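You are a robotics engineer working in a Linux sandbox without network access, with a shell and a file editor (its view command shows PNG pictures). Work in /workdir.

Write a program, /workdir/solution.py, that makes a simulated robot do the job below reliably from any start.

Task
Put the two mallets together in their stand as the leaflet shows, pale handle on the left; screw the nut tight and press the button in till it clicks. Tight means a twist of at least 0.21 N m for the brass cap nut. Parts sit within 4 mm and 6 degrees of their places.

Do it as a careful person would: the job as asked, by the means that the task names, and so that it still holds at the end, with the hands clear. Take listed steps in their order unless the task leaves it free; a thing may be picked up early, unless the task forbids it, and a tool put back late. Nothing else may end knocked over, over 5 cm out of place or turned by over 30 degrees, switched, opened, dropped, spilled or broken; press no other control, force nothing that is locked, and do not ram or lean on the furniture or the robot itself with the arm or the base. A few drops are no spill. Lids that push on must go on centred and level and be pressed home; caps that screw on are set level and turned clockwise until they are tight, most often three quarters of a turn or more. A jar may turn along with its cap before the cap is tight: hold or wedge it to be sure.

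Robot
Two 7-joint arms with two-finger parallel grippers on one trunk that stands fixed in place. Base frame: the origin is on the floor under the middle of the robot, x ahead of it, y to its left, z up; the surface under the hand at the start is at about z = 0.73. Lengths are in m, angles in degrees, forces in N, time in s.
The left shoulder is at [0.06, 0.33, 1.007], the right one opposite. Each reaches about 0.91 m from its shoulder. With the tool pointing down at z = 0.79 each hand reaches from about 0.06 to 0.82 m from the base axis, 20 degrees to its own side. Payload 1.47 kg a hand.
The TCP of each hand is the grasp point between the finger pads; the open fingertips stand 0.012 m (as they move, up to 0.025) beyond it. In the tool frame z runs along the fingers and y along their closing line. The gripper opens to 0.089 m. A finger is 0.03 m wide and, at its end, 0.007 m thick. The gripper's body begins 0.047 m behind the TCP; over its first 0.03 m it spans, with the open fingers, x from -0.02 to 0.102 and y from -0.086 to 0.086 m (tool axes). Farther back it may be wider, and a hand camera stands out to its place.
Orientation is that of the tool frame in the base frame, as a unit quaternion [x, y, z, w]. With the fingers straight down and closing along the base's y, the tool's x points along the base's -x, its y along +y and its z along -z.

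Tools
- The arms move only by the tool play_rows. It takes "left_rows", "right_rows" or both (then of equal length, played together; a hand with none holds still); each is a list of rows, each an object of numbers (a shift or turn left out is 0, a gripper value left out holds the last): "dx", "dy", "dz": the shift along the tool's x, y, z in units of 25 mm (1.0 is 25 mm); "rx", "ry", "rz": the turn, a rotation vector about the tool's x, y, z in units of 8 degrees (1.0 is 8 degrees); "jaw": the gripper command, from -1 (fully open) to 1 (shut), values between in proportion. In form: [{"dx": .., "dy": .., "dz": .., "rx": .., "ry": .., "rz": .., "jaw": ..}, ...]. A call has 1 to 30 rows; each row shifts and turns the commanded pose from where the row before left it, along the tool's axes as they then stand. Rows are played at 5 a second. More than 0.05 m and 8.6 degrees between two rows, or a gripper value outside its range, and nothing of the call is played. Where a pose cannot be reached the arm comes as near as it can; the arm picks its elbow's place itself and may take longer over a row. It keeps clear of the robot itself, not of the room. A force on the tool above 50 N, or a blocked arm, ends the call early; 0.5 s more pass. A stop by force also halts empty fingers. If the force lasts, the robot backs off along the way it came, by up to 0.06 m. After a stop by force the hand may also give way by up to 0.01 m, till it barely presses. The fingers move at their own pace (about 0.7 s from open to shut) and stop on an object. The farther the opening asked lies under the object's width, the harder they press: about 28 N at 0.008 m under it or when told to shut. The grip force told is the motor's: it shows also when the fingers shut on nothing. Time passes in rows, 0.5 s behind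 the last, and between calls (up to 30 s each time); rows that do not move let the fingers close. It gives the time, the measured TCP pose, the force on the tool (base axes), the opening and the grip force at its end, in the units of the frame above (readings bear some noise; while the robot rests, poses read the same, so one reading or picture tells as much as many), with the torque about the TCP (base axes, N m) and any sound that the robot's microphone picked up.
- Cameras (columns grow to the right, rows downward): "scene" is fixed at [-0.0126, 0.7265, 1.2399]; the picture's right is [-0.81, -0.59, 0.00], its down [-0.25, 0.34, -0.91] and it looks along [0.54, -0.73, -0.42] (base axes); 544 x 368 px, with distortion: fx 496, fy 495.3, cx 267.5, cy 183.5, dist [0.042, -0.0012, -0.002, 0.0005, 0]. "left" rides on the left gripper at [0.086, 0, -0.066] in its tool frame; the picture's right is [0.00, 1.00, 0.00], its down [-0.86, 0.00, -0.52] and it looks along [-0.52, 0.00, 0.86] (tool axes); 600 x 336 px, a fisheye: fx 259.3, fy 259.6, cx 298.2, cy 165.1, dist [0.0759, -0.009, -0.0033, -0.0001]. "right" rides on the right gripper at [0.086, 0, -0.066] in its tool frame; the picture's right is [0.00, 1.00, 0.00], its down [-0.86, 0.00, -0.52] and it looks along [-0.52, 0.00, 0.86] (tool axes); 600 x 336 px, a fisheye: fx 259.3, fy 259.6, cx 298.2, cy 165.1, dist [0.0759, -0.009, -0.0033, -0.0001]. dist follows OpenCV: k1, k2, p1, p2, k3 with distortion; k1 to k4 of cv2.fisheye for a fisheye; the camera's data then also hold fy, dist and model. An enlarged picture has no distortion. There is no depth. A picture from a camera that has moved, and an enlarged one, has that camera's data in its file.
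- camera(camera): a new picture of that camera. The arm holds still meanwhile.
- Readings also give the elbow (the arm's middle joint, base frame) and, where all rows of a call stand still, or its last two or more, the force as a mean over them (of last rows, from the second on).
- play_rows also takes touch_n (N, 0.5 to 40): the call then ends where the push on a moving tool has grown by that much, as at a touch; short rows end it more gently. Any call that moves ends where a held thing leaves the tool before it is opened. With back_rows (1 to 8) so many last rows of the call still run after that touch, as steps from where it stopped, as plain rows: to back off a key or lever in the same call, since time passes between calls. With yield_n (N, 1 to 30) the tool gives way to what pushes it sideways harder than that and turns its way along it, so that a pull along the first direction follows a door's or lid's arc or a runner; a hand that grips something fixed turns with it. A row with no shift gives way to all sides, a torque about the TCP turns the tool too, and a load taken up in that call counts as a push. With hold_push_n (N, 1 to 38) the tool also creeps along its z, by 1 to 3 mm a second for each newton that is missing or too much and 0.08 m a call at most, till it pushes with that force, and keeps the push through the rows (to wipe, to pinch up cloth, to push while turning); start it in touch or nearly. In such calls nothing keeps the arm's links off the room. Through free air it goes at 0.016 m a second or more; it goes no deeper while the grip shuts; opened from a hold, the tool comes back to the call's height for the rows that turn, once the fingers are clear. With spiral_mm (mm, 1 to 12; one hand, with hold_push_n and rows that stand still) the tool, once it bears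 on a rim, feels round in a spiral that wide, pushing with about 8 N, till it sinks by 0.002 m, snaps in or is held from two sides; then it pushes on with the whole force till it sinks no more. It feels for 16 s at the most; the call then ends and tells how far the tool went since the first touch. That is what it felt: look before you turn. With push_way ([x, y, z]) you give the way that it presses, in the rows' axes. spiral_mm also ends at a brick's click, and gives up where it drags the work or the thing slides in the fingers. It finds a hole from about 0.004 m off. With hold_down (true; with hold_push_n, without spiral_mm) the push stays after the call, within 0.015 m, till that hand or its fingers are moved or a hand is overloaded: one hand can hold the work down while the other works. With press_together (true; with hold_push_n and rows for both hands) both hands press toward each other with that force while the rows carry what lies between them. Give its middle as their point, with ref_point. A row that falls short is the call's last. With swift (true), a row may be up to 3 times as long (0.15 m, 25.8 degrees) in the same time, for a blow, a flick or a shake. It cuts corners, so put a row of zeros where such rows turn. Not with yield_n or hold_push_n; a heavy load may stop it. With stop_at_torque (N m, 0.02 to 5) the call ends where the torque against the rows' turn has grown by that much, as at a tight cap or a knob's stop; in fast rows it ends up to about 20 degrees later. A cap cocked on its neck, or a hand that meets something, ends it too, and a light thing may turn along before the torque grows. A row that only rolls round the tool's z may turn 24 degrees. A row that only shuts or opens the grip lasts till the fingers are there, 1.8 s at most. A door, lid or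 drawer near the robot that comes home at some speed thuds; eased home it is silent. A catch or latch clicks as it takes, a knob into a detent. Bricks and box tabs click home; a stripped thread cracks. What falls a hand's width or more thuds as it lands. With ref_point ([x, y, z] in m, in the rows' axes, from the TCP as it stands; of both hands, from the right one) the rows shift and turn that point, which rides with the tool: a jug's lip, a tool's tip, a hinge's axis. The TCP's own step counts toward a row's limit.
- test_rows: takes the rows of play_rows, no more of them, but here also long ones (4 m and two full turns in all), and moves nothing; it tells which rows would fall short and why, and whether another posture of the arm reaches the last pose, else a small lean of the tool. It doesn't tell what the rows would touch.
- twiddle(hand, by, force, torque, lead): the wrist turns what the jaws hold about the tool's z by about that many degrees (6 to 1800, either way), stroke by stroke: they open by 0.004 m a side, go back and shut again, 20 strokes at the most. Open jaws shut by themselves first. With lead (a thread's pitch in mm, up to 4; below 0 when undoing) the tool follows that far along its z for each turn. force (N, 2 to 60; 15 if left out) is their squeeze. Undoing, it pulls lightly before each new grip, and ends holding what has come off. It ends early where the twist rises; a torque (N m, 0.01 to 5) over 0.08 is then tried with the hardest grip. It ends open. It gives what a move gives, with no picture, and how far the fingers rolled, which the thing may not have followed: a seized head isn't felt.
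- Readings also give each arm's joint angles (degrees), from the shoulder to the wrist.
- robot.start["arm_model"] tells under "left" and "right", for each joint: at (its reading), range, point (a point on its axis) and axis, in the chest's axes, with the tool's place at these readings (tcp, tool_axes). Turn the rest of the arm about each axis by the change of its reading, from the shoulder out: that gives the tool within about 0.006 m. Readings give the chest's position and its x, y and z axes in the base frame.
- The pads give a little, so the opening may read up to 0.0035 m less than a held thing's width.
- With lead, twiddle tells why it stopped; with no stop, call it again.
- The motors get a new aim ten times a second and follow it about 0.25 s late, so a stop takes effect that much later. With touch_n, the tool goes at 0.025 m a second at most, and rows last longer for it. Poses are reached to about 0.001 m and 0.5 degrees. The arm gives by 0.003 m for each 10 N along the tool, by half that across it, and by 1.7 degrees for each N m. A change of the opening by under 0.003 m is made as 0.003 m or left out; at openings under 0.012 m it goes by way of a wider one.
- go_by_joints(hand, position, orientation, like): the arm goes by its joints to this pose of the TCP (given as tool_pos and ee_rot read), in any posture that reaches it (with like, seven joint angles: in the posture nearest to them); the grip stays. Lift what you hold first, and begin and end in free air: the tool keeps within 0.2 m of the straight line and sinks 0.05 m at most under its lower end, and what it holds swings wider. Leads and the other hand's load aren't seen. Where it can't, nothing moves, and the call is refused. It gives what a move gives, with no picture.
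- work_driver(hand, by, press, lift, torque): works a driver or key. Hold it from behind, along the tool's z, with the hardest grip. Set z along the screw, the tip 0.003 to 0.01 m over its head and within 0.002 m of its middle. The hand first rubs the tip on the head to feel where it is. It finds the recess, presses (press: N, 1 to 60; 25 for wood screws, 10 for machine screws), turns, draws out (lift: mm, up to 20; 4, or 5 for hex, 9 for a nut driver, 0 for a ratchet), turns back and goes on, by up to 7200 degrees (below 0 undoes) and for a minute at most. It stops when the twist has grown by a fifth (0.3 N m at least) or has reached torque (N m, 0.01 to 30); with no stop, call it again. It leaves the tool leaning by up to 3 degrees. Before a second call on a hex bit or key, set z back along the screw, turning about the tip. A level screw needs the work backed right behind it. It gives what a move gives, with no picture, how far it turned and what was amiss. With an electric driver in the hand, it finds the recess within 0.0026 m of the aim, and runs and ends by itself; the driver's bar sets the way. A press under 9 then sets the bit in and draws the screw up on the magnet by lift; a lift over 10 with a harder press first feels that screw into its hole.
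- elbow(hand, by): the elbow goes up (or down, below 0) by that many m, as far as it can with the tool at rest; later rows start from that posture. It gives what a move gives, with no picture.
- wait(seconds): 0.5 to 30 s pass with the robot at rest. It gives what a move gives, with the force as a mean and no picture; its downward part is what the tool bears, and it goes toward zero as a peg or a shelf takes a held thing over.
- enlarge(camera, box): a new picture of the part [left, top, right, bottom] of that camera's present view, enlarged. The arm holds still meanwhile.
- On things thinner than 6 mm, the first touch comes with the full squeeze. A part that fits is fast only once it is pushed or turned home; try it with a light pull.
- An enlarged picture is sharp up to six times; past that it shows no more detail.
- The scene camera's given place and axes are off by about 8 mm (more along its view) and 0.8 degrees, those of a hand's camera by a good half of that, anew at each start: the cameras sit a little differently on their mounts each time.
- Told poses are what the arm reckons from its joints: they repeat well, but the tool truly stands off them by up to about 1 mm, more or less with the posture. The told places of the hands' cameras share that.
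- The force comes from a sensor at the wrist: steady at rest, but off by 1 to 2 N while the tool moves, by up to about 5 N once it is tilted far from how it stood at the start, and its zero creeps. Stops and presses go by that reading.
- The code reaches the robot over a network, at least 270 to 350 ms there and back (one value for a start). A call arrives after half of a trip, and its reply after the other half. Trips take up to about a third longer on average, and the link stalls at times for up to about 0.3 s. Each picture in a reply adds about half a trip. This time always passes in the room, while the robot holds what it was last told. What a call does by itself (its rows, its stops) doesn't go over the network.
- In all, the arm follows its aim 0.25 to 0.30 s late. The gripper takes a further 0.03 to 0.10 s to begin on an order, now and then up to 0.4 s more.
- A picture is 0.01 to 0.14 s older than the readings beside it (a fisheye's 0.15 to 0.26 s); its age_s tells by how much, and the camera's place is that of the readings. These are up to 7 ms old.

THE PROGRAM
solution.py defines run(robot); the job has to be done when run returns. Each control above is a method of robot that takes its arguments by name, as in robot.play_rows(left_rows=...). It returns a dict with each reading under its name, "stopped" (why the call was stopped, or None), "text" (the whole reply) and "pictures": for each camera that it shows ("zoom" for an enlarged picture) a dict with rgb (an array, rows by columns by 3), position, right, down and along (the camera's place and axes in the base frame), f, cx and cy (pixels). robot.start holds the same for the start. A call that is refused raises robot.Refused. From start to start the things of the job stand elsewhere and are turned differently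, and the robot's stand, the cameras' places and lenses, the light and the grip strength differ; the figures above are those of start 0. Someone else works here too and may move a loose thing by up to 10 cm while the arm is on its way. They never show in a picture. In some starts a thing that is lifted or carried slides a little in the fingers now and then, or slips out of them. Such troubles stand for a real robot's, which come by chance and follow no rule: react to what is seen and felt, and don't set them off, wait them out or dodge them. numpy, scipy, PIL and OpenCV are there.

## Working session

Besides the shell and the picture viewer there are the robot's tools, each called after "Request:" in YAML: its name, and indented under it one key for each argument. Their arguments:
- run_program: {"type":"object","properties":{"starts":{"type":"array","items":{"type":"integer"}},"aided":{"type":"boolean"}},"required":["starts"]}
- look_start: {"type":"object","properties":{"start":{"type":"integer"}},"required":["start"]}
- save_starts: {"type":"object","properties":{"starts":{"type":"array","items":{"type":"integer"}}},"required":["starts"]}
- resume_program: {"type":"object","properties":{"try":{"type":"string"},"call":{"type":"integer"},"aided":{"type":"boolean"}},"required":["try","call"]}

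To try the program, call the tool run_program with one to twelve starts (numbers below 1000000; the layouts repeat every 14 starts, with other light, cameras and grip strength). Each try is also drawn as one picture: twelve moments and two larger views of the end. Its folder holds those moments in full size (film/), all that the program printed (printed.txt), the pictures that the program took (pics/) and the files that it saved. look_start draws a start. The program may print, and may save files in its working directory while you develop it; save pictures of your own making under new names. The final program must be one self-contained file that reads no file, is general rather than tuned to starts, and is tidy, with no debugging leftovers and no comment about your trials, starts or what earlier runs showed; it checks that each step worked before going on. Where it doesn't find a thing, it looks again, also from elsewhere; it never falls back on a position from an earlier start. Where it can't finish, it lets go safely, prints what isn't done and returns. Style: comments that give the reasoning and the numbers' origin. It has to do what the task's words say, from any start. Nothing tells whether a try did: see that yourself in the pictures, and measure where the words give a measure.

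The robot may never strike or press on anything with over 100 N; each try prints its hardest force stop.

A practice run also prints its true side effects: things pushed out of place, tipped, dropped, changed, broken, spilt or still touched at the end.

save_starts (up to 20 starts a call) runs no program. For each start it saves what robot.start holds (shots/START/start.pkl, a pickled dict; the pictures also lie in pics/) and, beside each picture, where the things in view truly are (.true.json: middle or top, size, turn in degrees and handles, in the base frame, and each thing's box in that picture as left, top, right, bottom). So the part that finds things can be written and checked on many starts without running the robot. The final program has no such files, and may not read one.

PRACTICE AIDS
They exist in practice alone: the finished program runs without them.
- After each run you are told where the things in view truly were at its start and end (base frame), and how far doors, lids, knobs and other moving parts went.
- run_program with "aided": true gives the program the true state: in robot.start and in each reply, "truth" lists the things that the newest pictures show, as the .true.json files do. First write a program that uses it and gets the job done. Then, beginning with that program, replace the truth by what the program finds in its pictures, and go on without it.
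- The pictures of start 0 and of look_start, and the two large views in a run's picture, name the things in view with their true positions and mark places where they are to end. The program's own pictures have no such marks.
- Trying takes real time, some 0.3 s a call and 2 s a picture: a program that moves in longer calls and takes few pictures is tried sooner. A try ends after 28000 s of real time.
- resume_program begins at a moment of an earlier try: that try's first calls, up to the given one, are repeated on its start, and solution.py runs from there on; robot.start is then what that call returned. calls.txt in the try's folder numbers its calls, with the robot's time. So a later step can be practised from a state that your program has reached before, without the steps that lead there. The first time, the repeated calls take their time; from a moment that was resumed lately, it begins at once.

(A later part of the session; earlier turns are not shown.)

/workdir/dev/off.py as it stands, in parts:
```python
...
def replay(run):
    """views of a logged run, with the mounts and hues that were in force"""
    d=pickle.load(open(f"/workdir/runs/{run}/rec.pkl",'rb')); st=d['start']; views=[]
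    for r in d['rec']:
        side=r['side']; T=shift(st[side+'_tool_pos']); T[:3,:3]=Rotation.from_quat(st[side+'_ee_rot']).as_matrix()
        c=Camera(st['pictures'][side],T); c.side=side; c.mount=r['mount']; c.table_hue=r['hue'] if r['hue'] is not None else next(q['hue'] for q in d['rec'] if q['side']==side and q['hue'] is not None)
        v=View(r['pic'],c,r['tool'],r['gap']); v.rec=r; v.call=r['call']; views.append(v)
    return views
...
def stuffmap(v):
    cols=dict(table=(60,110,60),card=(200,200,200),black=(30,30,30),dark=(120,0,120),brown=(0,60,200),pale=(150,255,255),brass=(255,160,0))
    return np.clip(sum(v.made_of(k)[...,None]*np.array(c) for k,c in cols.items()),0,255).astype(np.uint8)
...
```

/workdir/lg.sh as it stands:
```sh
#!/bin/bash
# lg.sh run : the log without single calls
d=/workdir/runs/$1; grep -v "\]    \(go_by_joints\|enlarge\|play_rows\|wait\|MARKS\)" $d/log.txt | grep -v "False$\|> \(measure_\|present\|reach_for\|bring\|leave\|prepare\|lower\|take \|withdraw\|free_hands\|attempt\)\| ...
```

Request:
run_program:
  starts: [6,7,8,9,10,11,13,0]
  aided: true

```text
start 6: the program ran to its end; ended at 1821 s after 671 calls; force stops 0; side effects: none; picture: runs/025_start6/film.png
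truly, at the start (base frame, m): pale studded handle middle [0.693, 0.235, 0.758], turned -121.0 degrees; brass ferrule middle [0.619, -0.212, 0.757], turned -107.0 degrees; dark tapered head middle [0.555, -0.067, 0.767], turned 78.0 degrees; brown bored handle middle [0.713, 0.305, 0.758], turned -121.0 degrees; brass ferrule middle [0.604, -0.259, 0.757], turned -107.0 degrees; pale cross head middle [0.487, -0.318, 0.753], turned 99.0 degrees; brass cap nut middle [0.59, -0.304, 0.758], turned -107.0 degrees; dark wooden button middle [0.658, -0.102, 0.75], turned -86.0 degrees; fittings block middle [0.598, -0.28, 0.74], turned -107.0 degrees; handle cradle middle [0.677, 0.286, 0.741], turned -121.0 degrees
truly, at the end (base frame, m): pale studded handle middle [0.675, 0.079, 0.847], turned -161.0 degrees; brass ferrule middle [0.675, 0.08, 0.865], turned 120.0 degrees; dark tapered head middle [0.674, 0.079, 0.909], turned -11.0 degrees; brown bored handle middle [0.676, -0.04, 0.828], turned -120.0 degrees; brass ferrule middle [0.676, -0.04, 0.865], turned -108.0 degrees; pale cross head middle [0.676, -0.04, 0.895], turned -90.0 degrees; brass cap nut middle [0.675, 0.079, 0.955], turned -101.0 degrees; dark wooden button middle [0.544, 0.057, 0.744], turned 89.0 degrees; fittings block middle [0.598, -0.28, 0.74], turned -107.0 degrees; pale segment middle [0.525, -0.569, 0.741], turned -80.0 degrees; pale segment middle [0.597, -0.569, 0.741], turned -82.0 degrees
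Setback: the button slipped out of the fingers.
Setback: the button is not where it was seen.
Setback: the button is not where it was seen.
Setback: the button is not where it was seen.
Setback: the button is not where it was seen.
Setback: the button is not where it was seen.
Setback: the button is not where it was seen.
Setback: the button is not where it was seen.
Setback: the button is not where it was seen.
Setback: the button is not where it was seen.
Setback: the button is not where it was seen.
Setback: the button is not where it was seen.
Not done: button.
calls 670 time 1821.0 cpu 521

start 7: the program ran to its end; ended at 962 s after 376 calls; force stops 0; side effects: none; picture: runs/025_start7/film.png
truly, at the start (base frame, m): pale studded handle middle [0.558, 0.259, 0.758], turned -90.0 degrees; brass ferrule middle [0.457, -0.059, 0.757], turned -72.0 degrees; dark tapered head middle [0.606, -0.137, 0.767], turned 38.0 degrees; brown bored handle middle [0.539, 0.329, 0.758], turned -90.0 degrees; brass ferrule middle [0.473, -0.107, 0.757], turned -72.0 degrees; pale cross head middle [0.744, -0.256, 0.753], turned 79.0 degrees; brass cap nut middle [0.487, -0.151, 0.758], turned -72.0 degrees; dark wooden button middle [0.573, -0.014, 0.742], turned -10.0 degrees; handle cradle middle [0.519, 0.294, 0.741], turned -90.0 degrees; fittings block middle [0.479, -0.128, 0.74], turned -72.0 degrees
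truly, at the end (base frame, m): pale studded handle middle [0.625, 0.129, 0.847], turned -40.0 degrees; brass ferrule middle [0.625, 0.01, 0.865], turned 130.0 degrees; dark tapered head middle [0.625, 0.129, 0.909], turned -49.0 degrees; brown bored handle middle [0.625, 0.01, 0.828], turned -46.0 degrees; brass ferrule middle [0.626, 0.129, 0.865], turned -158.0 degrees; pale cross head middle [0.625, 0.01, 0.895], turned 89.0 degrees; brass cap nut middle [0.625, 0.129, 0.955], turned -101.0 degrees; dark wooden button middle [0.625, 0.01, 0.918], turned -10.0 degrees; handle cradle middle [0.519, 0.294, 0.741], turned -90.0 degrees; pale segment middle [0.475, -0.519, 0.741], turned -80.0 degrees; pale segment middle [0.547, -0.519, 0.741], turned -82.0 degrees; fittings block middle [0.479, -0.128, 0.74], turned -72.0 degrees; pale segment middle [0.475, -0.597, 0.741], turned -106.0 degrees; red segment middle [0.547, -0.597, 0.741], turned -115.0 degrees
Setback: the first ferrule slipped out of the fingers.
Both mallets stand assembled; the nut is tight, the button in.
calls 373 time 961.6 cpu 256

start 8: the program ran to its end; ended at 1680 s after 668 calls; force stops 0; side effects: none; picture: runs/025_start8/film.png
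truly, at the start (base frame, m): pale studded handle middle [0.602, 0.343, 0.758], turned -60.0 degrees; brass ferrule middle [0.559, -0.004, 0.757], turned -85.0 degrees; dark tapered head middle [0.774, 0.1, 0.767], turned 27.0 degrees; brown bored handle middle [0.551, 0.395, 0.758], turned -60.0 degrees; brass ferrule middle [0.563, -0.054, 0.757], turned -85.0 degrees; pale cross head middle [0.577, -0.251, 0.753], turned 9.0 degrees; brass cap nut middle [0.568, -0.1, 0.758], turned -85.0 degrees; dark wooden button middle [0.479, -0.088, 0.742], turned -103.0 degrees; handle cradle middle [0.551, 0.354, 0.741], turned -60.0 degrees; fittings block middle [0.565, -0.076, 0.74], turned -85.0 degrees; pale segment middle [0.525, -0.419, 0.741], turned -80.0 degrees; pale segment middle [0.597, -0.419, 0.741], turned -82.0 degrees
truly, at the end (base frame, m): pale studded handle middle [0.675, 0.23, 0.847], turned 170.0 degrees; brass ferrule middle [0.675, 0.23, 0.865], turned -108.0 degrees; dark tapered head middle [0.675, 0.23, 0.909], turned 31.0 degrees; brown bored handle middle [0.675, 0.11, 0.828], turned -47.0 degrees; brass ferrule middle [0.675, 0.11, 0.865], turned -84.0 degrees; pale cross head middle [0.675, 0.11, 0.895], turned 89.0 degrees; brass cap nut middle [0.675, 0.23, 0.955], turned -171.0 degrees; dark wooden button middle [0.674, 0.11, 0.918], turned -106.0 degrees; pale segment middle [0.525, -0.419, 0.741], turned -80.0 degrees; handle cradle middle [0.551, 0.354, 0.741], turned -60.0 degrees; pale segment middle [0.525, -0.497, 0.741], turned -106.0 degrees; pale segment middle [0.597, -0.419, 0.741], turned -82.0 degrees; dark segment middle [0.525, -0.575, 0.741], turned -91.0 degrees; red segment middle [0.597, -0.497, 0.741],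 turned -115.0 degrees
Setback: the dark head is not where it was seen.
Setback: the dark head slipped out of the fingers.
Setback: the cap nut slipped out of the fingers.
Setback: the cap nut slipped out of the fingers.
Setback: the cap nut is not where it was seen.
Setback: the cap nut slipped out of the fingers.
Setback: the cross head slipped out of the fingers.
Both mallets stand assembled; the nut is tight, the button in.
calls 666 time 1680.3 cpu 512

start 9: the program ran to its end; ended at 754 s after 295 calls; force stops 0; side effects: none; picture: runs/025_start9/film.png
truly, at the start (base frame, m): pale studded handle middle [0.555, 0.187, 0.758], turned -86.0 degrees; brass ferrule middle [0.459, -0.202, 0.757], turned -94.0 degrees; dark tapered head middle [0.502, 0.033, 0.767], turned 136.0 degrees; brown bored handle middle [0.531, 0.255, 0.758], turned -86.0 degrees; brass ferrule middle [0.456, -0.252, 0.757], turned -94.0 degrees; pale cross head middle [0.762, -0.355, 0.753], turned -97.0 degrees; brass cap nut middle [0.453, -0.299, 0.758], turned -94.0 degrees; dark wooden button middle [0.562, -0.168, 0.742], turned 70.0 degrees; fittings block middle [0.454, -0.274, 0.74], turned -94.0 degrees; handle cradle middle [0.513, 0.219, 0.741], turned -86.0 degrees; pale segment middle [0.475, -0.569, 0.741], turned -80.0 degrees; pale segment middle [0.547, -0.569, 0.741], turned -82.0 degrees; mallet leaflet middle [0.839, 0.115, 0.863], turned -83.0 degrees; pale segment middle [0.475, -0.647, 0.741], turned -106.0 degrees
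truly, at the end (base frame, m): pale studded handle middle [0.626, 0.08, 0.847], turned 149.0 degrees; brass ferrule middle [0.626, 0.08, 0.865], turned -92.0 degrees; dark tapered head middle [0.626, 0.08, 0.909], turned 119.0 degrees; brown bored handle middle [0.625, -0.04, 0.828], turned -105.0 degrees; brass ferrule middle [0.625, -0.04, 0.865], turned -109.0 degrees; pale cross head middle [0.625, -0.04, 0.895], turned -90.0 degrees; brass cap nut middle [0.626, 0.08, 0.955], turned -90.0 degrees; dark wooden button middle [0.625, -0.04, 0.918], turned 70.0 degrees; fittings block middle [0.454, -0.274, 0.74], turned -94.0 degrees; handle cradle middle [0.513, 0.219, 0.741], turned -86.0 degrees; pale segment middle [0.475, -0.569, 0.741], turned -80.0 degrees; pale segment middle [0.547, -0.569, 0.741], turned -82.0 degrees; pale segment middle [0.475, -0.647, 0.741], turned -106.0 degrees
Both mallets stand assembled; the nut is tight, the button in.
calls 295 time 753.5 cpu 133

start 10: the program ran to its end; ended at 861 s after 297 calls; force stops 0; side effects: none; picture: runs/025_start10/film.png
truly, at the start (base frame, m): pale studded handle middle [0.469, 0.27, 0.758], turned -89.0 degrees; brass ferrule middle [0.423, 0.032, 0.757], turned -78.0 degrees; dark tapered head middle [0.52, -0.217, 0.767], turned 178.0 degrees; brown bored handle middle [0.449, 0.34, 0.758], turned -89.0 degrees; brass ferrule middle [0.434, -0.017, 0.757], turned -78.0 degrees; pale cross head middle [0.673, -0.293, 0.753], turned 108.0 degrees; brass cap nut middle [0.444, -0.063, 0.758], turned -78.0 degrees; dark wooden button middle [0.56, -0.058, 0.742], turned 131.0 degrees; handle cradle middle [0.429, 0.305, 0.741], turned -89.0 degrees; fittings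 block middle [0.439, -0.038, 0.74], turned -78.0 degrees; mallet leaflet middle [0.728, 0.035, 0.863], turned -93.0 degrees
truly, at the end (base frame, m): pale studded handle middle [0.575, 0.179, 0.847], turned -130.0 degrees; brass ferrule middle [0.575, 0.179, 0.865], turned 88.0 degrees; dark tapered head middle [0.575, 0.179, 0.909], turned 47.0 degrees; brown bored handle middle [0.575, 0.06, 0.828], turned -32.0 degrees; brass ferrule middle [0.574, 0.06, 0.865], turned -79.0 degrees; pale cross head middle [0.574, 0.06, 0.895], turned -92.0 degrees; brass cap nut middle [0.575, 0.179, 0.955], turned 160.0 degrees; dark wooden button middle [0.575, 0.06, 0.918], turned 130.0 degrees; handle cradle middle [0.429, 0.305, 0.741], turned -89.0 degrees; pale segment middle [0.425, -0.469, 0.741], turned -80.0 degrees; pale segment middle [0.497, -0.469, 0.741], turned -82.0 degrees; pale segment middle [0.425, -0.547, 0.741], turned -106.0 degrees; red segment middle [0.497, -0.547, 0.741], turned -115.0 degrees; dark segment middle [0.425, -0.625, 0.741], turned -91.0 degrees; pale segment middle [0.497, -0.625, 0.741], turned -108.0 degrees
Setback: the stand or its leaflet was not seen.
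Setback: the stand or its leaflet was not seen.
Setback: the stand or its leaflet was not seen.
Both mallets stand assembled; the nut is tight, the button in.
calls 297 time 861.0 cpu 201

start 11: the program ran to its end; ended at 883 s after 331 calls; force stops 0; side effects: none; picture: runs/025_start11/film.png
truly, at the start (base frame, m): pale studded handle middle [0.593, 0.417, 0.758], turned -117.0 degrees; brass ferrule middle [0.568, -0.058, 0.757], turned -107.0 degrees; dark tapered head middle [0.679, -0.174, 0.767], turned 178.0 degrees; brown bored handle middle [0.607, 0.488, 0.758], turned -117.0 degrees; brass ferrule middle [0.553, -0.105, 0.757], turned -107.0 degrees; pale cross head middle [0.807, -0.155, 0.753], turned -86.0 degrees; brass cap nut middle [0.539, -0.15, 0.758], turned -107.0 degrees; dark wooden button middle [0.65, -0.081, 0.742], turned -59.0 degrees; fittings block middle [0.547, -0.126, 0.74], turned -107.0 degrees; pale segment middle [0.525, -0.419, 0.741], turned -80.0 degrees; pale segment middle [0.597, -0.419, 0.741], turned -82.0 degrees; pale segment middle [0.525, -0.497, 0.741], turned -106.0 degrees
truly, at the end (base frame, m): pale studded handle middle [0.675, 0.229, 0.847], turned 117.0 degrees; brass ferrule middle [0.675, 0.11, 0.865], turned -105.0 degrees; dark tapered head middle [0.675, 0.229, 0.909], turned 116.0 degrees; brown bored handle middle [0.675, 0.11, 0.828], turned -45.0 degrees; brass ferrule middle [0.675, 0.229, 0.865], turned 130.0 degrees; pale cross head middle [0.675, 0.11, 0.895], turned 91.0 degrees; brass cap nut middle [0.675, 0.229, 0.955], turned 178.0 degrees; dark wooden button middle [0.675, 0.11, 0.918], turned -56.0 degrees; pale segment middle [0.525, -0.419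, 0.741], turned -80.0 degrees; pale segment middle [0.525, -0.497, 0.741], turned -106.0 degrees; pale segment middle [0.597, -0.419, 0.741], turned -82.0 degrees; handle cradle middle [0.574, 0.465, 0.741], turned -117.0 degrees; dark segment middle [0.525, -0.575, 0.741], turned -91.0 degrees; red segment middle [0.597, -0.497, 0.741], turned -115.0 degrees; fittings block middle [0.547, -0.127, 0.74], turned -107.0 degrees
Setback: the cap nut slipped out of the fingers.
Both mallets stand assembled; the nut is tight, the button in.
calls 331 time 882.7 cpu 177

start 13: the program ran to its end; ended at 724 s after 269 calls; force stops 0; side effects: none; picture: runs/025_start13/film.png
truly, at the start (base frame, m): pale studded handle middle [0.579, 0.322, 0.758], turned -79.0 degrees; brass ferrule middle [0.483, -0.138, 0.757], turned -73.0 degrees; dark tapered head middle [0.459, 0.158, 0.767], turned 172.0 degrees; brown bored handle middle [0.547, 0.387, 0.758], turned -79.0 degrees; brass ferrule middle [0.497, -0.186, 0.757], turned -73.0 degrees; pale cross head middle [0.642, -0.172, 0.753], turned -20.0 degrees; brass cap nut middle [0.51, -0.231, 0.758], turned -73.0 degrees; dark wooden button middle [0.493, -0.035, 0.742], turned 112.0 degrees; handle cradle middle [0.534, 0.349, 0.741], turned -79.0 degrees; fittings block middle [0.503, -0.207, 0.74], turned -73.0 degrees; mallet leaflet middle [0.822, 0.118, 0.863], turned -89.0 degrees; pale segment middle [0.425, -0.469, 0.741], turned -80.0 degrees; pale segment middle [0.497, -0.469, 0.741], turned -82.0 degrees
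truly, at the end (base frame, m): pale studded handle middle [0.575, 0.18, 0.847], turned -18.0 degrees; brass ferrule middle [0.575, 0.179, 0.865], turned -150.0 degrees; dark tapered head middle [0.575, 0.179, 0.909], turned 94.0 degrees; brown bored handle middle [0.575, 0.06, 0.828], turned -31.0 degrees; brass ferrule middle [0.575, 0.06, 0.865], turned -74.0 degrees; pale cross head middle [0.576, 0.06, 0.895], turned 90.0 degrees; brass cap nut middle [0.575, 0.18, 0.955], turned -94.0 degrees; dark wooden button middle [0.575, 0.06, 0.918], turned 113.0 degrees; pale segment middle [0.425, -0.469, 0.741], turned -80.0 degrees; pale segment middle [0.497, -0.469, 0.741], turned -82.0 degrees; handle cradle middle [0.534, 0.349, 0.741], turned -79.0 degrees; pale segment middle [0.425, -0.547, 0.741], turned -106.0 degrees; fittings block middle [0.503, -0.207, 0.74], turned -73.0 degrees; red segment middle [0.497, -0.547, 0.741], turned -115.0 degrees; dark segment middle [0.425, -0.625, 0.741], turned -91.0 degrees; pale segment middle [0.497, -0.625, 0.741], turned -108.0 degrees
Both mallets stand assembled; the nut is tight, the button in.
calls 269 time 724.2 cpu 134

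start 0: the program ran to its end; ended at 872 s after 338 calls; force stops 0; side effects: none; picture: runs/025_start0/film.png
truly, at the start (base frame, m): pale studded handle middle [0.548, 0.295, 0.758], turned -116.0 degrees; brass ferrule middle [0.52, -0.163, 0.757], turned -85.0 degrees; dark tapered head middle [0.509, -0.011, 0.767], turned -11.0 degrees; brown bored handle middle [0.562, 0.366, 0.758], turned -116.0 degrees; brass ferrule middle [0.525, -0.213, 0.757], turned -85.0 degrees; pale cross head middle [0.691, -0.347, 0.753], turned -173.0 degrees; brass cap nut middle [0.529, -0.26, 0.758], turned -85.0 degrees; dark wooden button middle [0.452, -0.213, 0.742], turned 68.0 degrees; fittings block middle [0.527, -0.235, 0.74], turned -85.0 degrees; handle cradle middle [0.528, 0.344, 0.741], turned -116.0 degrees; mallet leaflet middle [0.792, -0.021, 0.863], turned -96.0 degrees
truly, at the end (base frame, m): pale studded handle middle [0.625, 0.129, 0.847], turned -43.0 degrees; brass ferrule middle [0.625, 0.129, 0.865], turned -99.0 degrees; dark tapered head middle [0.625, 0.129, 0.909], turned -14.0 degrees; brown bored handle middle [0.625, 0.01, 0.828], turned -44.0 degrees; brass ferrule middle [0.625, 0.009, 0.865], turned -99.0 degrees; pale cross head middle [0.625, 0.009, 0.895], turned -91.0 degrees; brass cap nut middle [0.625, 0.129, 0.955], turned -111.0 degrees; dark wooden button middle [0.625, 0.01, 0.918], turned 68.0 degrees; handle cradle middle [0.528, 0.344, 0.741], turned -116.0 degrees; pale segment middle [0.475, -0.519, 0.741], turned -80.0 degrees; fittings block middle [0.527, -0.235, 0.74], turned -85.0 degrees; pale segment middle [0.547, -0.519, 0.741], turned -82.0 degrees; pale segment middle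 [0.475, -0.597, 0.741], turned -106.0 degrees; red segment middle [0.547, -0.597, 0.741], turned -115.0 degrees
Setback: the first ferrule slipped out of the fingers.
Both mallets stand assembled; the nut is tight, the button in.
calls 338 time 872.2 cpu 181
```

```bash
cd /workdir; ./lg.sh 025_start6 170 | awk '/slipped/{f=1} f' | grep -v "handle (\|ferrule (\|head (\|nut (\|block (" | head -60; grep -h "DEVIATES\|REFUSED" runs/025*/log.txt | sed 's/ F \[.*//; s/array//g; s/  */ /g' | cut -c1-230; grep -h MARKS runs/025_start6/log.txt | tail -4 | cut -c1-250
```

```text
[305 803s] < SETBACK present the button slipped out of the fingers
[307 806s] > inspect
[314 820s] STACK pale handle True mark 1.30 (c0.64 e0.66) [-1.4 -1. 0.9 0.2 0.1 -0. ] [0.67 0.63 0.76] [-0.1] lean [ 0.1 -0.24] err [-0.8 -0.8 1. ] tilt 0
[315 820s] STACK brown handle False mark 0.23 (c0.05 e0.26) [ 1.9 -1.1 -0.5 -0.1 -0.2 -0.5] [0.62 0.67 0.54] [1.3] lean [-0.3 -0.05] err [221.6 -52.3 174.8] tilt 180
[315 820s] > unmount button
[316 820s] STACK brown handle True mark 1.39 (c0.87 e0.55) [ 1.8 -1.2 -0.5 -0.1 -0.2 -0.5] [0.47 0.68 0.55] [] lean [-0.13 0.13] err [ 0.3 -0.9 -0.9] tilt 0
[316 820s] > take_stock
[331 855s] button (([0.4528, 0.0139, 0.7425]), 180, 180, ' err [-1.2 0.9 0.5] tilt 180')
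[331 855s] > do button
[331 855s] > detour button seat(button [ 0.6763 -0.0408 0.9111]) <class 'contextlib.nullcontext'> inf
[331 855s] < detour (plan(4.69 right tilt 60 at [ 3.2 0. 12.5]), seat(button [0.5315 0.056 0.7499]))
[338 895s] EXAMINE button mark 1.46 (c0.75 e0.71) moved [ 0.5 -1. 0.1] err [-0.7 -0. 0.5] tilt 180
[345 907s] > put_down right seat(button [0.5315 0.056 0.7499])
[349 914s] LOAD button mark 1.02 (c0.36 e0.72) [-0.2 -0.3 0.8 -0.5 -3.2 -1. ] 1 err [-0. -0.1 -0.1] tilt 90
[354 921s] < lower -0.0043
[356 924s] < prepare plan(4.46 right tilt 0 at [25.5 0. 17.2])
[358 927s] EXAMINE button mark 0.88 (c0.32 e0.61) moved [-0.9 1.3 0.1] err [-0.9 0.3 -0. ] tilt 90
[358 927s] < SETBACK reach_for the button is not where it was seen
[359 930s] > inspect
[367 948s] STACK pale handle True mark 1.29 (c0.63 e0.66) [-1.6 -1.1 0.8 0.2 0.1 -0. ] [0.65 0.67 0.75] [-0.1] lean [ 0.11 -0.25] err [-0.9 -1. 0.9] tilt 0
[368 948s] STACK brown handle False mark 0.22 (c0.05 e0.25) [ 2. -1.2 -0.7 -0.1 -0.2 -0.5] [0.6 0.68 0.54] [1.3] lean [-0.13 0.13] err [132.2 -97.8 172.6] tilt 90
[368 948s] > unmount button
[369 948s] STACK brown handle True mark 1.40 (c0.88 e0.55) [ 2. -1.2 -0.7 -0.1 -0.2 -0.5] [0.46 0.7 0.55] [] lean [-0.12 0.11] err [ 0.5 -1. -1.1] tilt 0
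[369 948s] > take_stock
[384 982s] button (([0.544 , 0.0579, 0.7439]), 1, 90, ' err [-0. 0.9 -0.1] tilt 90')
[384 982s] > do button
[384 982s] < prepare plan(4.47 right tilt 0 at [25.5 0. 17.2])
[389 1018s] EXAMINE button mark 0.78 (c0.25 e0.60) moved [-0.6 -0.4 0. ] err [-0.7 0.5 -0. ] tilt 90
[389 1018s] < SETBACK reach_for the button is not where it was seen
[390 1020s] > inspect
[397 1035s] STACK pale handle True mark 1.30 (c0.64 e0.66) [-1.5 -1.2 0.9 0.2 0.1 -0. ] [0.69 0.65 0.76] [-0.1] lean [ 0.11 -0.2 ] err [-0.8 -0.9 1. ] tilt 0
[398 1035s] STACK brown handle False mark 0.22 (c0.05 e0.25) [ 2. -1.1 -0.3 -0.1 -0.1 -0.5] [0.66 0.68 0.53] [1.3] lean [-0.12 0.11] err [132.4 -97.9 172.4] tilt 90
[398 1035s] > unmount button
[399 1035s] STACK brown handle True mark 1.39 (c0.88 e0.55) [ 2.1 -1.1 -0.4 -0.1 -0.1 -0.5] [0.46 0.7 0.55] [] lean [-0.11 0.13] err [ 0.6 -0.8 -0.8] tilt 0
[399 1035s] > take_stock
[415 1072s] button (([0.5438, 0.0576, 0.7439]), -1, 90, ' err [-0.2 0.6 -0.1] tilt 90')
[415 1072s] > do button
[415 1072s] < prepare plan(4.44 right tilt 0 at [25.5 0. 17.2])
[420 1104s] EXAMINE button mark 0.85 (c0.29 e0.62) moved [-0.4 -0.3 0. ] err [-0.7 0.3 -0.1] tilt 90
[420 1104s] < SETBACK reach_for the button is not where it was seen
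[421 1107s] > inspect
[428 1123s] STACK pale handle True mark 1.32 (c0.64 e0.68) [-1.3 -1.1 1. 0.2 0. -0. ] [0.69 0.64 0.76] [-0.1] lean [ 0.07 -0.23] err [-0.8 -0.9 1.1] tilt 0
[429 1123s] STACK brown handle False mark 0.22 (c0.05 e0.24) [ 2.1 -1. -0.3 -0.1 -0.2 -0.4] [0.66 0.67 0.53] [1.3] lean [-0.11 0.13] err [132.5 -97.8 172.7] tilt 90
[429 1123s] > unmount button
[430 1123s] STACK brown handle True mark 1.39 (c0.87 e0.56) [ 2.1 -1.1 -0.3 -0.1 -0.2 -0.4] [0.47 0.69 0.56] [] lean [-0.13 0.11] err [ 0.5 -0.8 -0.8] tilt 0
[430 1123s] > take_stock
[445 1156s] button (([0.544 , 0.0575, 0.7439]), 1, 90, ' err [ 0. 0.5 -0.1] tilt 90')
[445 1156s] > do button
[445 1156s] < prepare plan(4.47 right tilt 0 at [25.5 0. 17.2])
[450 1192s] EXAMINE button mark 0.85 (c0.29 e0.61) moved [-0.5 0. 0.1] err [-0.5 0.5 -0. ] tilt 90
[450 1192s] < SETBACK reach_for the button is not where it was seen
[451 1195s] > inspect
[458 1209s] STACK pale handle True mark 1.30 (c0.63 e0.67) [-1.1 -1. 0.9 0.3 0. -0. ] [0.69 0.66 0.76] [-0.1] lean [ 0.07 -0.25] err [-0.5 -0.9 1. ] tilt 0
[459 1209s] STACK brown handle False mark 0.22 (c0.05 e0.25) [ 2.3 -1.1 -0.5 -0.1 -0.2 -0.5] [0.59 0.67 0.54] [1.3] lean [-0.13 0.11] err [132.5 -97.8 172.7] tilt 90
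[459 1209s] > unmount button
[460 1209s] STACK brown handle True mark 1.40 (c0.88 e0.55) [ 2.2 -1.1 -0.5 -0.1 -0.2 -0.5] [0.46 0.69 0.55] [] lean [-0.12 0.1 ] err [ 0.6 -0.9 -0.9] tilt 0
[460 1209s] > take_stock
[476 1245s] button (([0.5441, 0.0579, 0.7439]), 1, 90, ' err [ 0.1 0.9 -0.1] tilt 90')
[476 1245s] > do button
[476 1245s] < prepare plan(4.47 right tilt 0 at [25.5 0. 17.2])
[330 851s cpu176] go_by_joints left {} [0.5692 0.0872 1.1189] (([106., -3., -67., 141., 34., -46., -21.]), 'DEVIATES', ([ 38., -1., -0., 141., 32., -45., -16.]))
[120 328s cpu131] go_by_joints right {} [ 0.3619 -0.3149 1.3811] (([-73., -56., 6., 122., -96., -70., 116.]), 'DEVIATES', ([ 5., -71., -2., 146., -18., 17., 16.]))
[79 181s cpu60] go_by_joints left {} [0.7351 0.1007 0.999 ] (([ 27., 45., -28., 102., -33., -62., 24.]), 'DEVIATES', ([ 7., 41., 1., 105., -35., -55., 7.]))
[106 240s cpu71] REFUSED go_by_joints it found no way there; nothing moved {'position': [0.711, -0.025, 1.031], 'like': [28.952, 41.91, 0.003, 102.992, 1.195, -55.0, -2.998], 'orientation': [0.682, -0.185, 0.69, 0.157]} [([ 23., 4
[124 271s cpu81] REFUSED go_by_joints it found no way there; nothing moved {'position': [0.567, 0.097, 0.993], 'like': [20.864, -1.732, 0.137, 127.824, 55.918, 26.874, -76.703], 'orientation': [0.834, -0.412, 0.324, 0.172]} [([ 44
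[124 271s cpu85] REFUSED go_by_joints it found no way there; nothing moved {'position': [0.527, 0.151, 0.937], 'like': [18.681, -1.453, 0.137, 128.542, 11.172, 38.774, -79.618], 'orientation': [-0.696, 0.704, -0.141, 0.002]} [([ 4
[175 419s cpu182] REFUSED go_by_joints it found no way there; nothing moved {'position': [0.545, 0.087, 0.946], 'like': [23.241, 1.054, 0.352, 129.859, 46.473, 25.954, -59.287], 'orientation': [0.882, -0.361, 0.249, 0.172]} [([ 47
[215 479s cpu130] REFUSED go_by_joints it found no way there; nothing moved {'position': [0.581, 0.145, 1.184], 'like': [87.601, 16.795, -44.152, 103.164, 38.799, -5.977, -9.352], 'orientation': [0.803, 0.148, 0.519, -0.253]} [([ 
[215 479s cpu131] REFUSED go_by_joints it found no way there; nothing moved {'position': [0.687, 0.188, 1.12], 'like': [54.803, 36.802, -19.886, 75.635, 12.034, 6.56, 36.854], 'orientation': [0.852, -0.016, 0.428, -0.302]} [([ -5.
[447 1039s cpu373] go_by_joints left {} [0.5632 0.134 0.989 ] (([ 20., 0., 1., 119., -0., 42., 21.]), 'DEVIATES', ([ 30., 16., 0., 132., 20., 0., 9.]))
[631 1697s cpu472]    MARKS [('fittings block', 1.63, True), ('fittings block', 1.5, False), ('fittings block', 1.26, False)]
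[631 1697s cpu491]    MARKS [('button', 1.12, True), ('button', 0.82, False), ('button', 0.74, False), ('button', 0.73, False)]
[662 1783s cpu504]    MARKS [('fittings block', 1.61, True), ('fittings block', 1.49, False), ('fittings block', 1.27, False)]
[662 1783s cpu519]    MARKS [('button', 1.1, True), ('button', 0.78, False), ('button', 0.76, False), ('button', 0.74, False), ('button', 0.71, False)]
```

```bash
cd /workdir; grep -h "MARKS" runs/025_start10/log.txt | head -36 | cut -c1-120; cat dev/p30_view.py
```

```text
[3 9s cpu3]    MARKS [('stand', 1.32, True), ('stand', 1.12, False), ('stand', 0.95, False)]
[3 9s cpu3]    MARKS [('leaflet', 0.78, False), ('leaflet', 0.72, False)]
[5 12s cpu5]    MARKS [('stand', 1.27, True), ('stand', 1.1, False), ('stand', 1.04, False)]
[5 12s cpu6]    MARKS [('leaflet', 0.77, False), ('leaflet', 0.76, False), ('leaflet', 0.75, False)]
[7 18s cpu8]    MARKS [('stand', 1.2, True), ('stand', 1.1, False), ('stand', 1.0, False)]
[7 18s cpu10]    MARKS []
[9 25s cpu12]    MARKS [('stand', 1.13, True), ('stand', 1.06, False), ('stand', 0.88, False)]
[9 25s cpu15]    MARKS [('leaflet', 0.76, False)]
[11 32s cpu15]    MARKS [('stand', 1.34, True), ('stand', 1.14, False), ('stand', 0.98, False)]
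[11 32s cpu16]    MARKS [('leaflet', 0.78, False), ('leaflet', 0.72, False)]
[13 35s cpu18]    MARKS [('stand', 1.3, True), ('stand', 1.12, False), ('stand', 1.05, False)]
[13 35s cpu19]    MARKS [('leaflet', 0.74, False), ('leaflet', 0.73, False)]
[15 41s cpu21]    MARKS [('stand', 1.22, True), ('stand', 1.12, False), ('stand', 1.02, False)]
[15 41s cpu23]    MARKS []
[17 47s cpu25]    MARKS [('stand', 1.13, True), ('stand', 1.06, False), ('stand', 0.88, False)]
[17 47s cpu29]    MARKS []
[19 55s cpu29]    MARKS [('stand', 1.34, True), ('stand', 1.14, False), ('stand', 0.96, False)]
[19 55s cpu30]    MARKS [('leaflet', 0.78, False), ('leaflet', 0.72, False), ('leaflet', 0.71, False)]
[21 60s cpu31]    MARKS [('stand', 1.29, True), ('stand', 1.16, False), ('stand', 1.04, False)]
[21 60s cpu33]    MARKS [('leaflet', 0.75, False), ('leaflet', 0.74, False), ('leaflet', 0.74, False)]
[23 66s cpu35]    MARKS [('stand', 1.22, True), ('stand', 1.02, False), ('stand', 1.0, False)]
[23 66s cpu37]    MARKS []
[25 72s cpu39]    MARKS [('stand', 1.14, True), ('stand', 1.09, False), ('stand', 0.9, False)]
[25 72s cpu42]    MARKS [('leaflet', 0.76, False)]
[27 80s cpu43]    MARKS [('stand', 1.33, True), ('stand', 1.12, False), ('stand', 0.96, False)]
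[27 80s cpu43]    MARKS [('leaflet', 0.78, False), ('leaflet', 0.71, False)]
[29 83s cpu45]    MARKS [('stand', 1.29, True), ('stand', 1.14, False), ('stand', 1.04, False)]
[29 83s cpu46]    MARKS [('leaflet', 0.77, False), ('leaflet', 0.76, False), ('leaflet', 0.75, False)]
[31 89s cpu48]    MARKS [('stand', 1.22, True), ('stand', 1.12, False), ('stand', 1.02, False)]
[31 89s cpu51]    MARKS [('leaflet', 0.95, True)]
[72 177s cpu67]    MARKS [('fittings block', 1.55, True), ('fittings block', 1.14, False)]
[72 177s cpu87]    MARKS [('first ferrule', 1.6, True), ('second ferrule', 1.6, False), ('cross head', 1.55, True), ('ca


# ---------------------------------------------------------------------------
# Pictures
# ---------------------------------------------------------------------------
# Colours as (log red/green, log blue/green), less the table's, which cancels a camera's cast. Light and
# shade spread each material along a line; given are its ends, its width, and the range of the
# brightness (log, against the picture's mean). All are read off pictures of the kit.
COLOURS = {
    "table": ((0.00, 0.00), (0.02, -0.02), 0.04, (-9, 9)),
    "card": ((0.20, 0.06), (0.24, 0.02), 0.035, (-0.3, 9)),
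    "black": ((0.20, 0.07), (0.26, 0.02), 0.045, (-9, -0.5)),
    "dark": ((0.34, 0.03), (0.51, -0.20), 0.04, (-9, 0.4)),
    "brown": ((0.61, -0.24), (0.70, -0.48), 0.045, (-9, 9)),
    "pale": ((0.26, -0.13), (0.42, -0.34), 0.045, (-1.0, 9)),
    "brass": ((0.27, -0.42), (0.57, -1.15), 0.08, (-9, 9)),
}


def blocked(points, eye, shape, pose, margin):
    """Which lines of sight from the points to the eye pass closer to the shape than `margin`."""
    points, eye = apply(inv(pose), points), apply(inv(pose), eye)
    way, length = unit(eye - points), np.linalg.norm(eye - points, axis=1)
    nearest = np.clip(((shape.middle - points) * way).sum(1), 0, length)
    run, end = np.maximum(nearest - shape.radius, 0), np.minimum(nearest + shape.radius, length)
    going = np.linalg.norm(points + nearest[:, None] * way - shape.middle, axis=1) < shape.radius + margin
    hit = np.zeros(len(points), bool)
    while going.any():
        # Each step is as long as the free room around the last point, so nothing is jumped over.
        room = shape.distance(points[going] + run[going, None] * way[going], holes=True) - margin
        hit[going] = room < 0
        run[going] += np.maximum(room, 2 * MM)
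        going &= ~hit & (run < end)
    return hit


class Lens:
    def __init__(self, picture):
        self.f = np.array([picture["f"], picture.get("fy", picture["f"])])
        self.centre, self.size = np.array([picture["cx"], picture["cy"]]), np.array(picture["rgb"].shape[1::-1])
        self.dist = picture["dist"] if picture.get("model") == "fisheye" else None

    def project(self, q):
        """Pixels of points given in the camera's axes."""
        if self.dist is None:
            return q[..., :2] / np.maximum(q[..., 2:], 1e-3) * self.f + self.centre
        r = np.hypot(q[..., 0], q[..., 1]) + 1e-12
        t = np.minimum(np.arctan2(r, q[..., 2]), 1.5)
        return q[..., :2] * (t * np.polyval([*self.dist[::-1], 1], t * t) / r)[..., None] * self.f + self.centre


class Camera:
    """A hand's camera. `seat` is its told pose on the tool; `mount` and `table_hue` are learnt."""

    def __init__(self, picture, tool):
        self.lens, self.seat = Lens(picture), inv(tool) @ told_pose(picture)
        self.mount, self.table_hue = np.eye(4), None


class View:
    """A picture, its camera, and the hand that was in front of that camera."""

    def __init__(self, picture, camera, tool, gap):
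        self.camera, self.tool, self.hand = camera, tool, Shape(*finger_bodies(gap), palm_bodies()[0])
        self.lens, self.told = Lens(picture), told_pose(picture)
        self.smooth = cv2.GaussianBlur(np.asarray(picture["rgb"], np.float32), (0, 0), 0.8)
        # A fisheye leaves the corners black.
        self.lit = cv2.erode((self.smooth.max(2) > (-1 if self.lens.dist is None else 9)).astype(np.float32), np.ones((3, 3)))
        self.likeness = {}
        self.take_mount()

    def take_mount(self):
        """Place the camera by its mount as known now, and mark the pixels that the hand leaves free."""
        self.pose = self.told @ self.camera.mount
        self.back, self.eye = inv(self.pose), self.pose[:3, 3]
        self.free = self.lit.copy()
        for body in self.hand.bodies:
            self.paint_out(self.free, apply(self.tool @ body.frame, body.skin(15 * MM)))

    def paint_out(self, mask, points):
        """Clear the part of `mask` that the points span."""
        points = points[apply(self.back, points)[:, 2] > 0.02]
        if len(points) > 3:
            outline = cv2.convexHull(np.clip(self.project(points), -5000, 5000).astype(np.int32))
            cv2.fillConvexPoly(mask, outline, 0)
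            cv2.polylines(mask, [outline], True, 0, 7)

    def scale(self, point):
        """Pixels per metre at that point."""
        return self.lens.f[0] / norm(point - self.eye)

    def project(self, points):
        return self.lens.project(apply(self.back, points))

    def sample(self, image, pixels):
        """Values of `image` at any array of pixels; zero outside the picture."""
        flat = pixels.reshape(-1, 2).astype(np.float32)
        padded = np.vstack([flat, np.zeros((512 - len(flat) % 512, 2), np.float32)]).reshape(-1, 512, 2)
        values = cv2.remap(image, padded, None, cv2.INTER_LINEAR)
        return values.reshape((-1,) + image.shape[2:])[:len(flat)].reshape(pixels.shape[:-1] + image.shape[2:])

    def sees(self, points, others):
        """Which points lie in the picture, hidden neither by the hand nor by the other things."""
        seen = self.sample(self.lit, self.project(points)) > 0.99
        for shape, pose, margin in [(self.hand, self.tool, 0.8 * MM)] + [(t.shape, t.pose, -0.3 * MM) for t in others]:
            seen[seen] = ~blocked(points[seen], self.eye, shape, pose, margin)
        return seen

    def hue(self):
        """Log red/green and log blue/green of each pixel; the added 4 calms the grain of dark pixels."""
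        log = np.log(self.smooth + 4)
        return log[..., [0, 2]] - log[..., [1]]

    def made_of(self, stuff):
        """For each pixel, how likely it shows that material."""
        if not self.likeness:
            hue, level = self.hue() - self.camera.table_hue, self.smooth.mean(2) + 4
            bright = np.log(level / level[self.free > 0].mean())
            for name, (a, b, width, (darkest, brightest)) in COLOURS.items():
                line = np.subtract(b, a)
                along = np.clip((hue - a) @ line / (line @ line), 0, 1)
                off = (((hue - a - along[..., None] * line) / width) ** 2).sum(2)
                off += ((bright - np.clip(bright, darkest, brightest)) / 0.2) ** 2
                self.likeness[name] = np.exp(-0.5 * off).astype(np.float32)
            # A pixel 2.5 widths off every line is likelier something else.
            total = sum(self.likeness.values()) + np.exp(-0.5 * 2.5 ** 2).astype(np.float32)
            self.likeness = {name: p / total for name, p in self.likeness.items()}
        return self.likeness[stuff]

    def colour_share(self, thing, others):
        """How much of what should be visible of the thing has its colour."""
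        stuff = thing.shape.bodies[0].stuff
        skin = thing.shape.skin(3 * MM, stuff)
        points = apply(thing.pose, skin[thing.shape.in_sight(skin, apply(inv(thing.pose), self.eye))])
        points = points[self.sees(points, others)]
        return self.sample(self.made_of(stuff), self.project(points)).sum() / max(len(points), 10)


def mark(colour, edges):
    """How well pictures bear a thing out, from 0 to 2: both its colour and its edges have to be there."""
    return 2 * np.sqrt(max(colour, 0) * edges)


def told_pose(picture):
    T = shift(picture["position"])
    T[:3, :3] = Rotation.from_matrix(np.array([picture["right"], picture["down"], picture["along"]], float).T).as_matrix()
    return T


def grid(middle, half, step):
    """A level grid of points about `middle`, x along the first axis."""
    xs, ys = (np.arange(-int(h / step), int(h / step) + 1) * step for h in np.broadcast_to(half, 2))
    return middle + xs[:, None, None] * X + ys[None, :, None] * Y


def search(views, shape, pose, half, turns, count=1):
    """Slide the shape's silhouette over the views, up to `half` from `pose` and turned by each of `turns`.

    A place scores by how much more of the shape's colour lies inside the silhouette than in a band around
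    it. Returns the `count` best places as (score, pose)."""
    stuff, middle = shape.bodies[0].stuff, apply(pose, shape.middle)
    step = float(np.clip(shape.radius / 16, 1.2 * MM, 3 * MM))
    if np.max(half) > 0.1:
        step *= 1.6
    skin, band = shape.skin(step, stuff), int(round((4 * MM + shape.radius / 30) / step))
    pad = int(1.4 * shape.radius / step) + band
    cells = grid(middle, np.add(half, pad * step), step)
    layers = []
    for view in views:
        pixels = view.project(cells)
        free = view.sample(view.free, pixels)
        if free.any():
            # The silhouette is drawn for the spot of the searched area that lies nearest under the camera.
            spot = middle + np.r_[np.clip((view.eye - middle)[:2], np.negative(half), half), 0]
            layers.append((np.dstack([free * view.sample(view.made_of(stuff), pixels), free]), view.eye - spot))
    best, best_turn = np.zeros(cells.shape[:2]), np.zeros(cells.shape[:2])
    for degrees in turns if layers else ():
        points = apply(turn(Z, degrees), apply(pose, skin) - middle)
        inside = around = 0
        for layer, eye in layers:
            flat = eye[:2] + (points[:, :2] - eye[:2]) * (eye[2] / np.maximum(eye[2] - points[:, 2:], 0.02))
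            body = np.zeros((2 * pad + 1, 2 * pad + 1), np.float32)
            body[tuple(np.clip(np.round(flat / step).astype(int) + pad, 0, 2 * pad).T)] = 1
            body = cv2.morphologyEx(body, cv2.MORPH_CLOSE, np.ones((3, 3)))
            rim = cv2.dilate(body, cv2.getStructuringElement(cv2.MORPH_ELLIPSE, (2 * band + 1,) * 2)) - body
            inside = inside + cv2.filter2D(layer, -1, body / body.sum(), borderType=cv2.BORDER_CONSTANT)
            around = around + cv2.filter2D(layer, -1, rim / rim.sum(), borderType=cv2.BORDER_CONSTANT)
        # A silhouette that is mostly out of sight cannot score fully.
        score = inside[..., 0] / np.maximum(inside[..., 1], 0.7) - around[..., 0] / np.maximum(around[..., 1], 0.3)
        best_turn[score > best] = degrees
        best = np.maximum(best, score)
    best, best_turn, cells = (a[pad:-pad, pad:-pad] for a in (best, best_turn, cells))
    found = []
    for _ in range(count):
        i = np.unravel_index(best.argmax(), best.shape)
        found.append((best[i], shift(cells[i]) @ turn(Z, best_turn[i]) @ shift(-middle) @ pose))
        best[np.linalg.norm(cells - cells[i], axis=2) < 25 * MM] = 0
    return found


class Outline:
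    """The edges that a shape should show in one view, and the picture's edges across them."""

    def __init__(self, view, shape, pose, reach, others):
        self.view = view
        scale = view.scale(apply(pose, shape.middle))
        points, tangents = shape.edges(apply(inv(pose), view.eye), max(3 / scale, shape.radius / 45))
        pixels = view.project(apply(pose, points))
        along = unit(view.project(apply(pose, points + 1e-4 * tangents)) - pixels)
        seen = view.sees(apply(pose, points), others)
        self.points, self.pixels, along = points[seen], pixels[seen], along[seen]
        self.across = along[:, ::-1] * [1, -1]
        self.scale, half = scale, int(reach * scale) + 4
        self.steps = np.arange(-half + 1, half)
        if not len(self.points):
            self.strength = self.found = np.zeros((0, len(self.steps)))
            return
        line = self.pixels[:, None] + np.arange(-half, half + 1)[:, None] * self.across[:, None]
        colour = np.mean([view.sample(view.smooth, line + k * along[:, None]) for k in (-1.5, 0, 1.5)], axis=0)
        change = colour[:, 2:] - colour[:, :-2]
        # A change of hue counts double: grain and shade change only the brightness.
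        level = cv2.blur(colour, (7, 1))[:, 1:-1] + 12
        shade = (change * level).sum(2, keepdims=True) / (level * level).sum(2, keepdims=True)
        hue = np.linalg.norm(change - shade * level, axis=2) / np.linalg.norm(level, axis=2)
        slope = np.hypot(shade[..., 0], 2.5 * hue)
        free = view.sample(view.lit, line) > 0.99
        raw = np.linalg.norm(change, axis=2)
        left, right = np.roll(raw, 1, 1), np.roll(raw, -1, 1)
        peak = (raw > left) & (raw >= right) & free[:, 2:] & free[:, :-2]
        peak[:, [0, -1]] = False
        self.found = self.steps + 0.5 * (left - right) / np.minimum(left + right - 2 * raw, -1e-6) * peak
        # Saturating, so that one glaring edge does not outvote the many ordinary ones.
        self.strength = peak * slope ** 2 / (slope ** 2 + 0.12 ** 2)

    def offsets(self, pose):
        """How far (pixels) each model edge lies across from where it was sampled."""
        return ((self.view.project(apply(pose, self.points)) - self.pixels) * self.across).sum(1)

    def match(self, offsets, width):
        """The likeliest picture edge for each model edge, and its weight."""
        weight = self.strength * np.exp(-0.5 * ((self.found - offsets[:, None]) / width) ** 2)
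        best = weight.argmax(1)
        rows = np.arange(len(best))
        return self.found[rows, best], weight[rows, best]


def fit(views, things, move, spread, reach, others=(), start=None):
    """Fit move(v), by which the things have moved together, to edges up to `reach` off; v has the prior
    deviations `spread`. Returns v, and for each thing the share of its visible edges that the pictures confirm."""
    def poses(v):
        return move(v) @ np.array([t.pose for t in things])

    spread = np.array(spread, float)
    v = np.zeros(len(spread)) if start is None else np.array(start, float)
    for width in (reach, reach / 2.5, 0):
        placed = [Placed(t.shape, T) for t, T in zip(things, poses(v))]
        outlines = [(k, Outline(view, t.shape, t.pose, 2 * width, [*others, *placed[:k], *placed[k + 1:]]))
                    for view in views for k, t in enumerate(placed)]
        outlines = [(k, o) for k, o in outlines if len(o.points) > 12]
        for narrow in (1, 0.8, 0.6, 0.5, 0.4):
            pose, nudged = poses(v), [poses(v + d) for d in np.diag(spread * 1e-3)]
            A, b = np.eye(len(v)), -v / spread
            for k, o in outlines:
                now = o.offsets(pose[k])
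                J = np.array([o.offsets(T[k]) - now for T in nudged]).T * 1e3
                found, weight = o.match(now, max(1.2, width * narrow * o.scale))
                A, b = A + J.T @ (weight[:, None] * J), b + J.T @ (weight * (found - now))
            v = v + np.linalg.solve(A, b) * spread
    pose, support = poses(v), [[] for _ in things]
    for k, o in outlines:
        support[k] += list(o.match(o.offsets(pose[k]), max(1.2, 0.35 * MM * o.scale))[1])
    return v, np.array([np.mean(weights or 0) for weights in support])
```

```bash
cd /workdir/dev; cat > t29.py <<'E'
from off import *
V=replay('025_start6'); v=[x for x in V if x.call==389][0]
W=replay('025_start10'); w=W[0]
ims=[]
for x in (v,w):
    ims+= [cv2.resize(np.asarray(x.rec['pic']['rgb'])[...,::-1].astype(np.uint8),(420,420)),cv2.resize(stuffmap(x),(420,420))]
cv2.imwrite('/tmp/a.png',np.hstack(ims))
E
python3 t29.py
```

```text
(no output)
```

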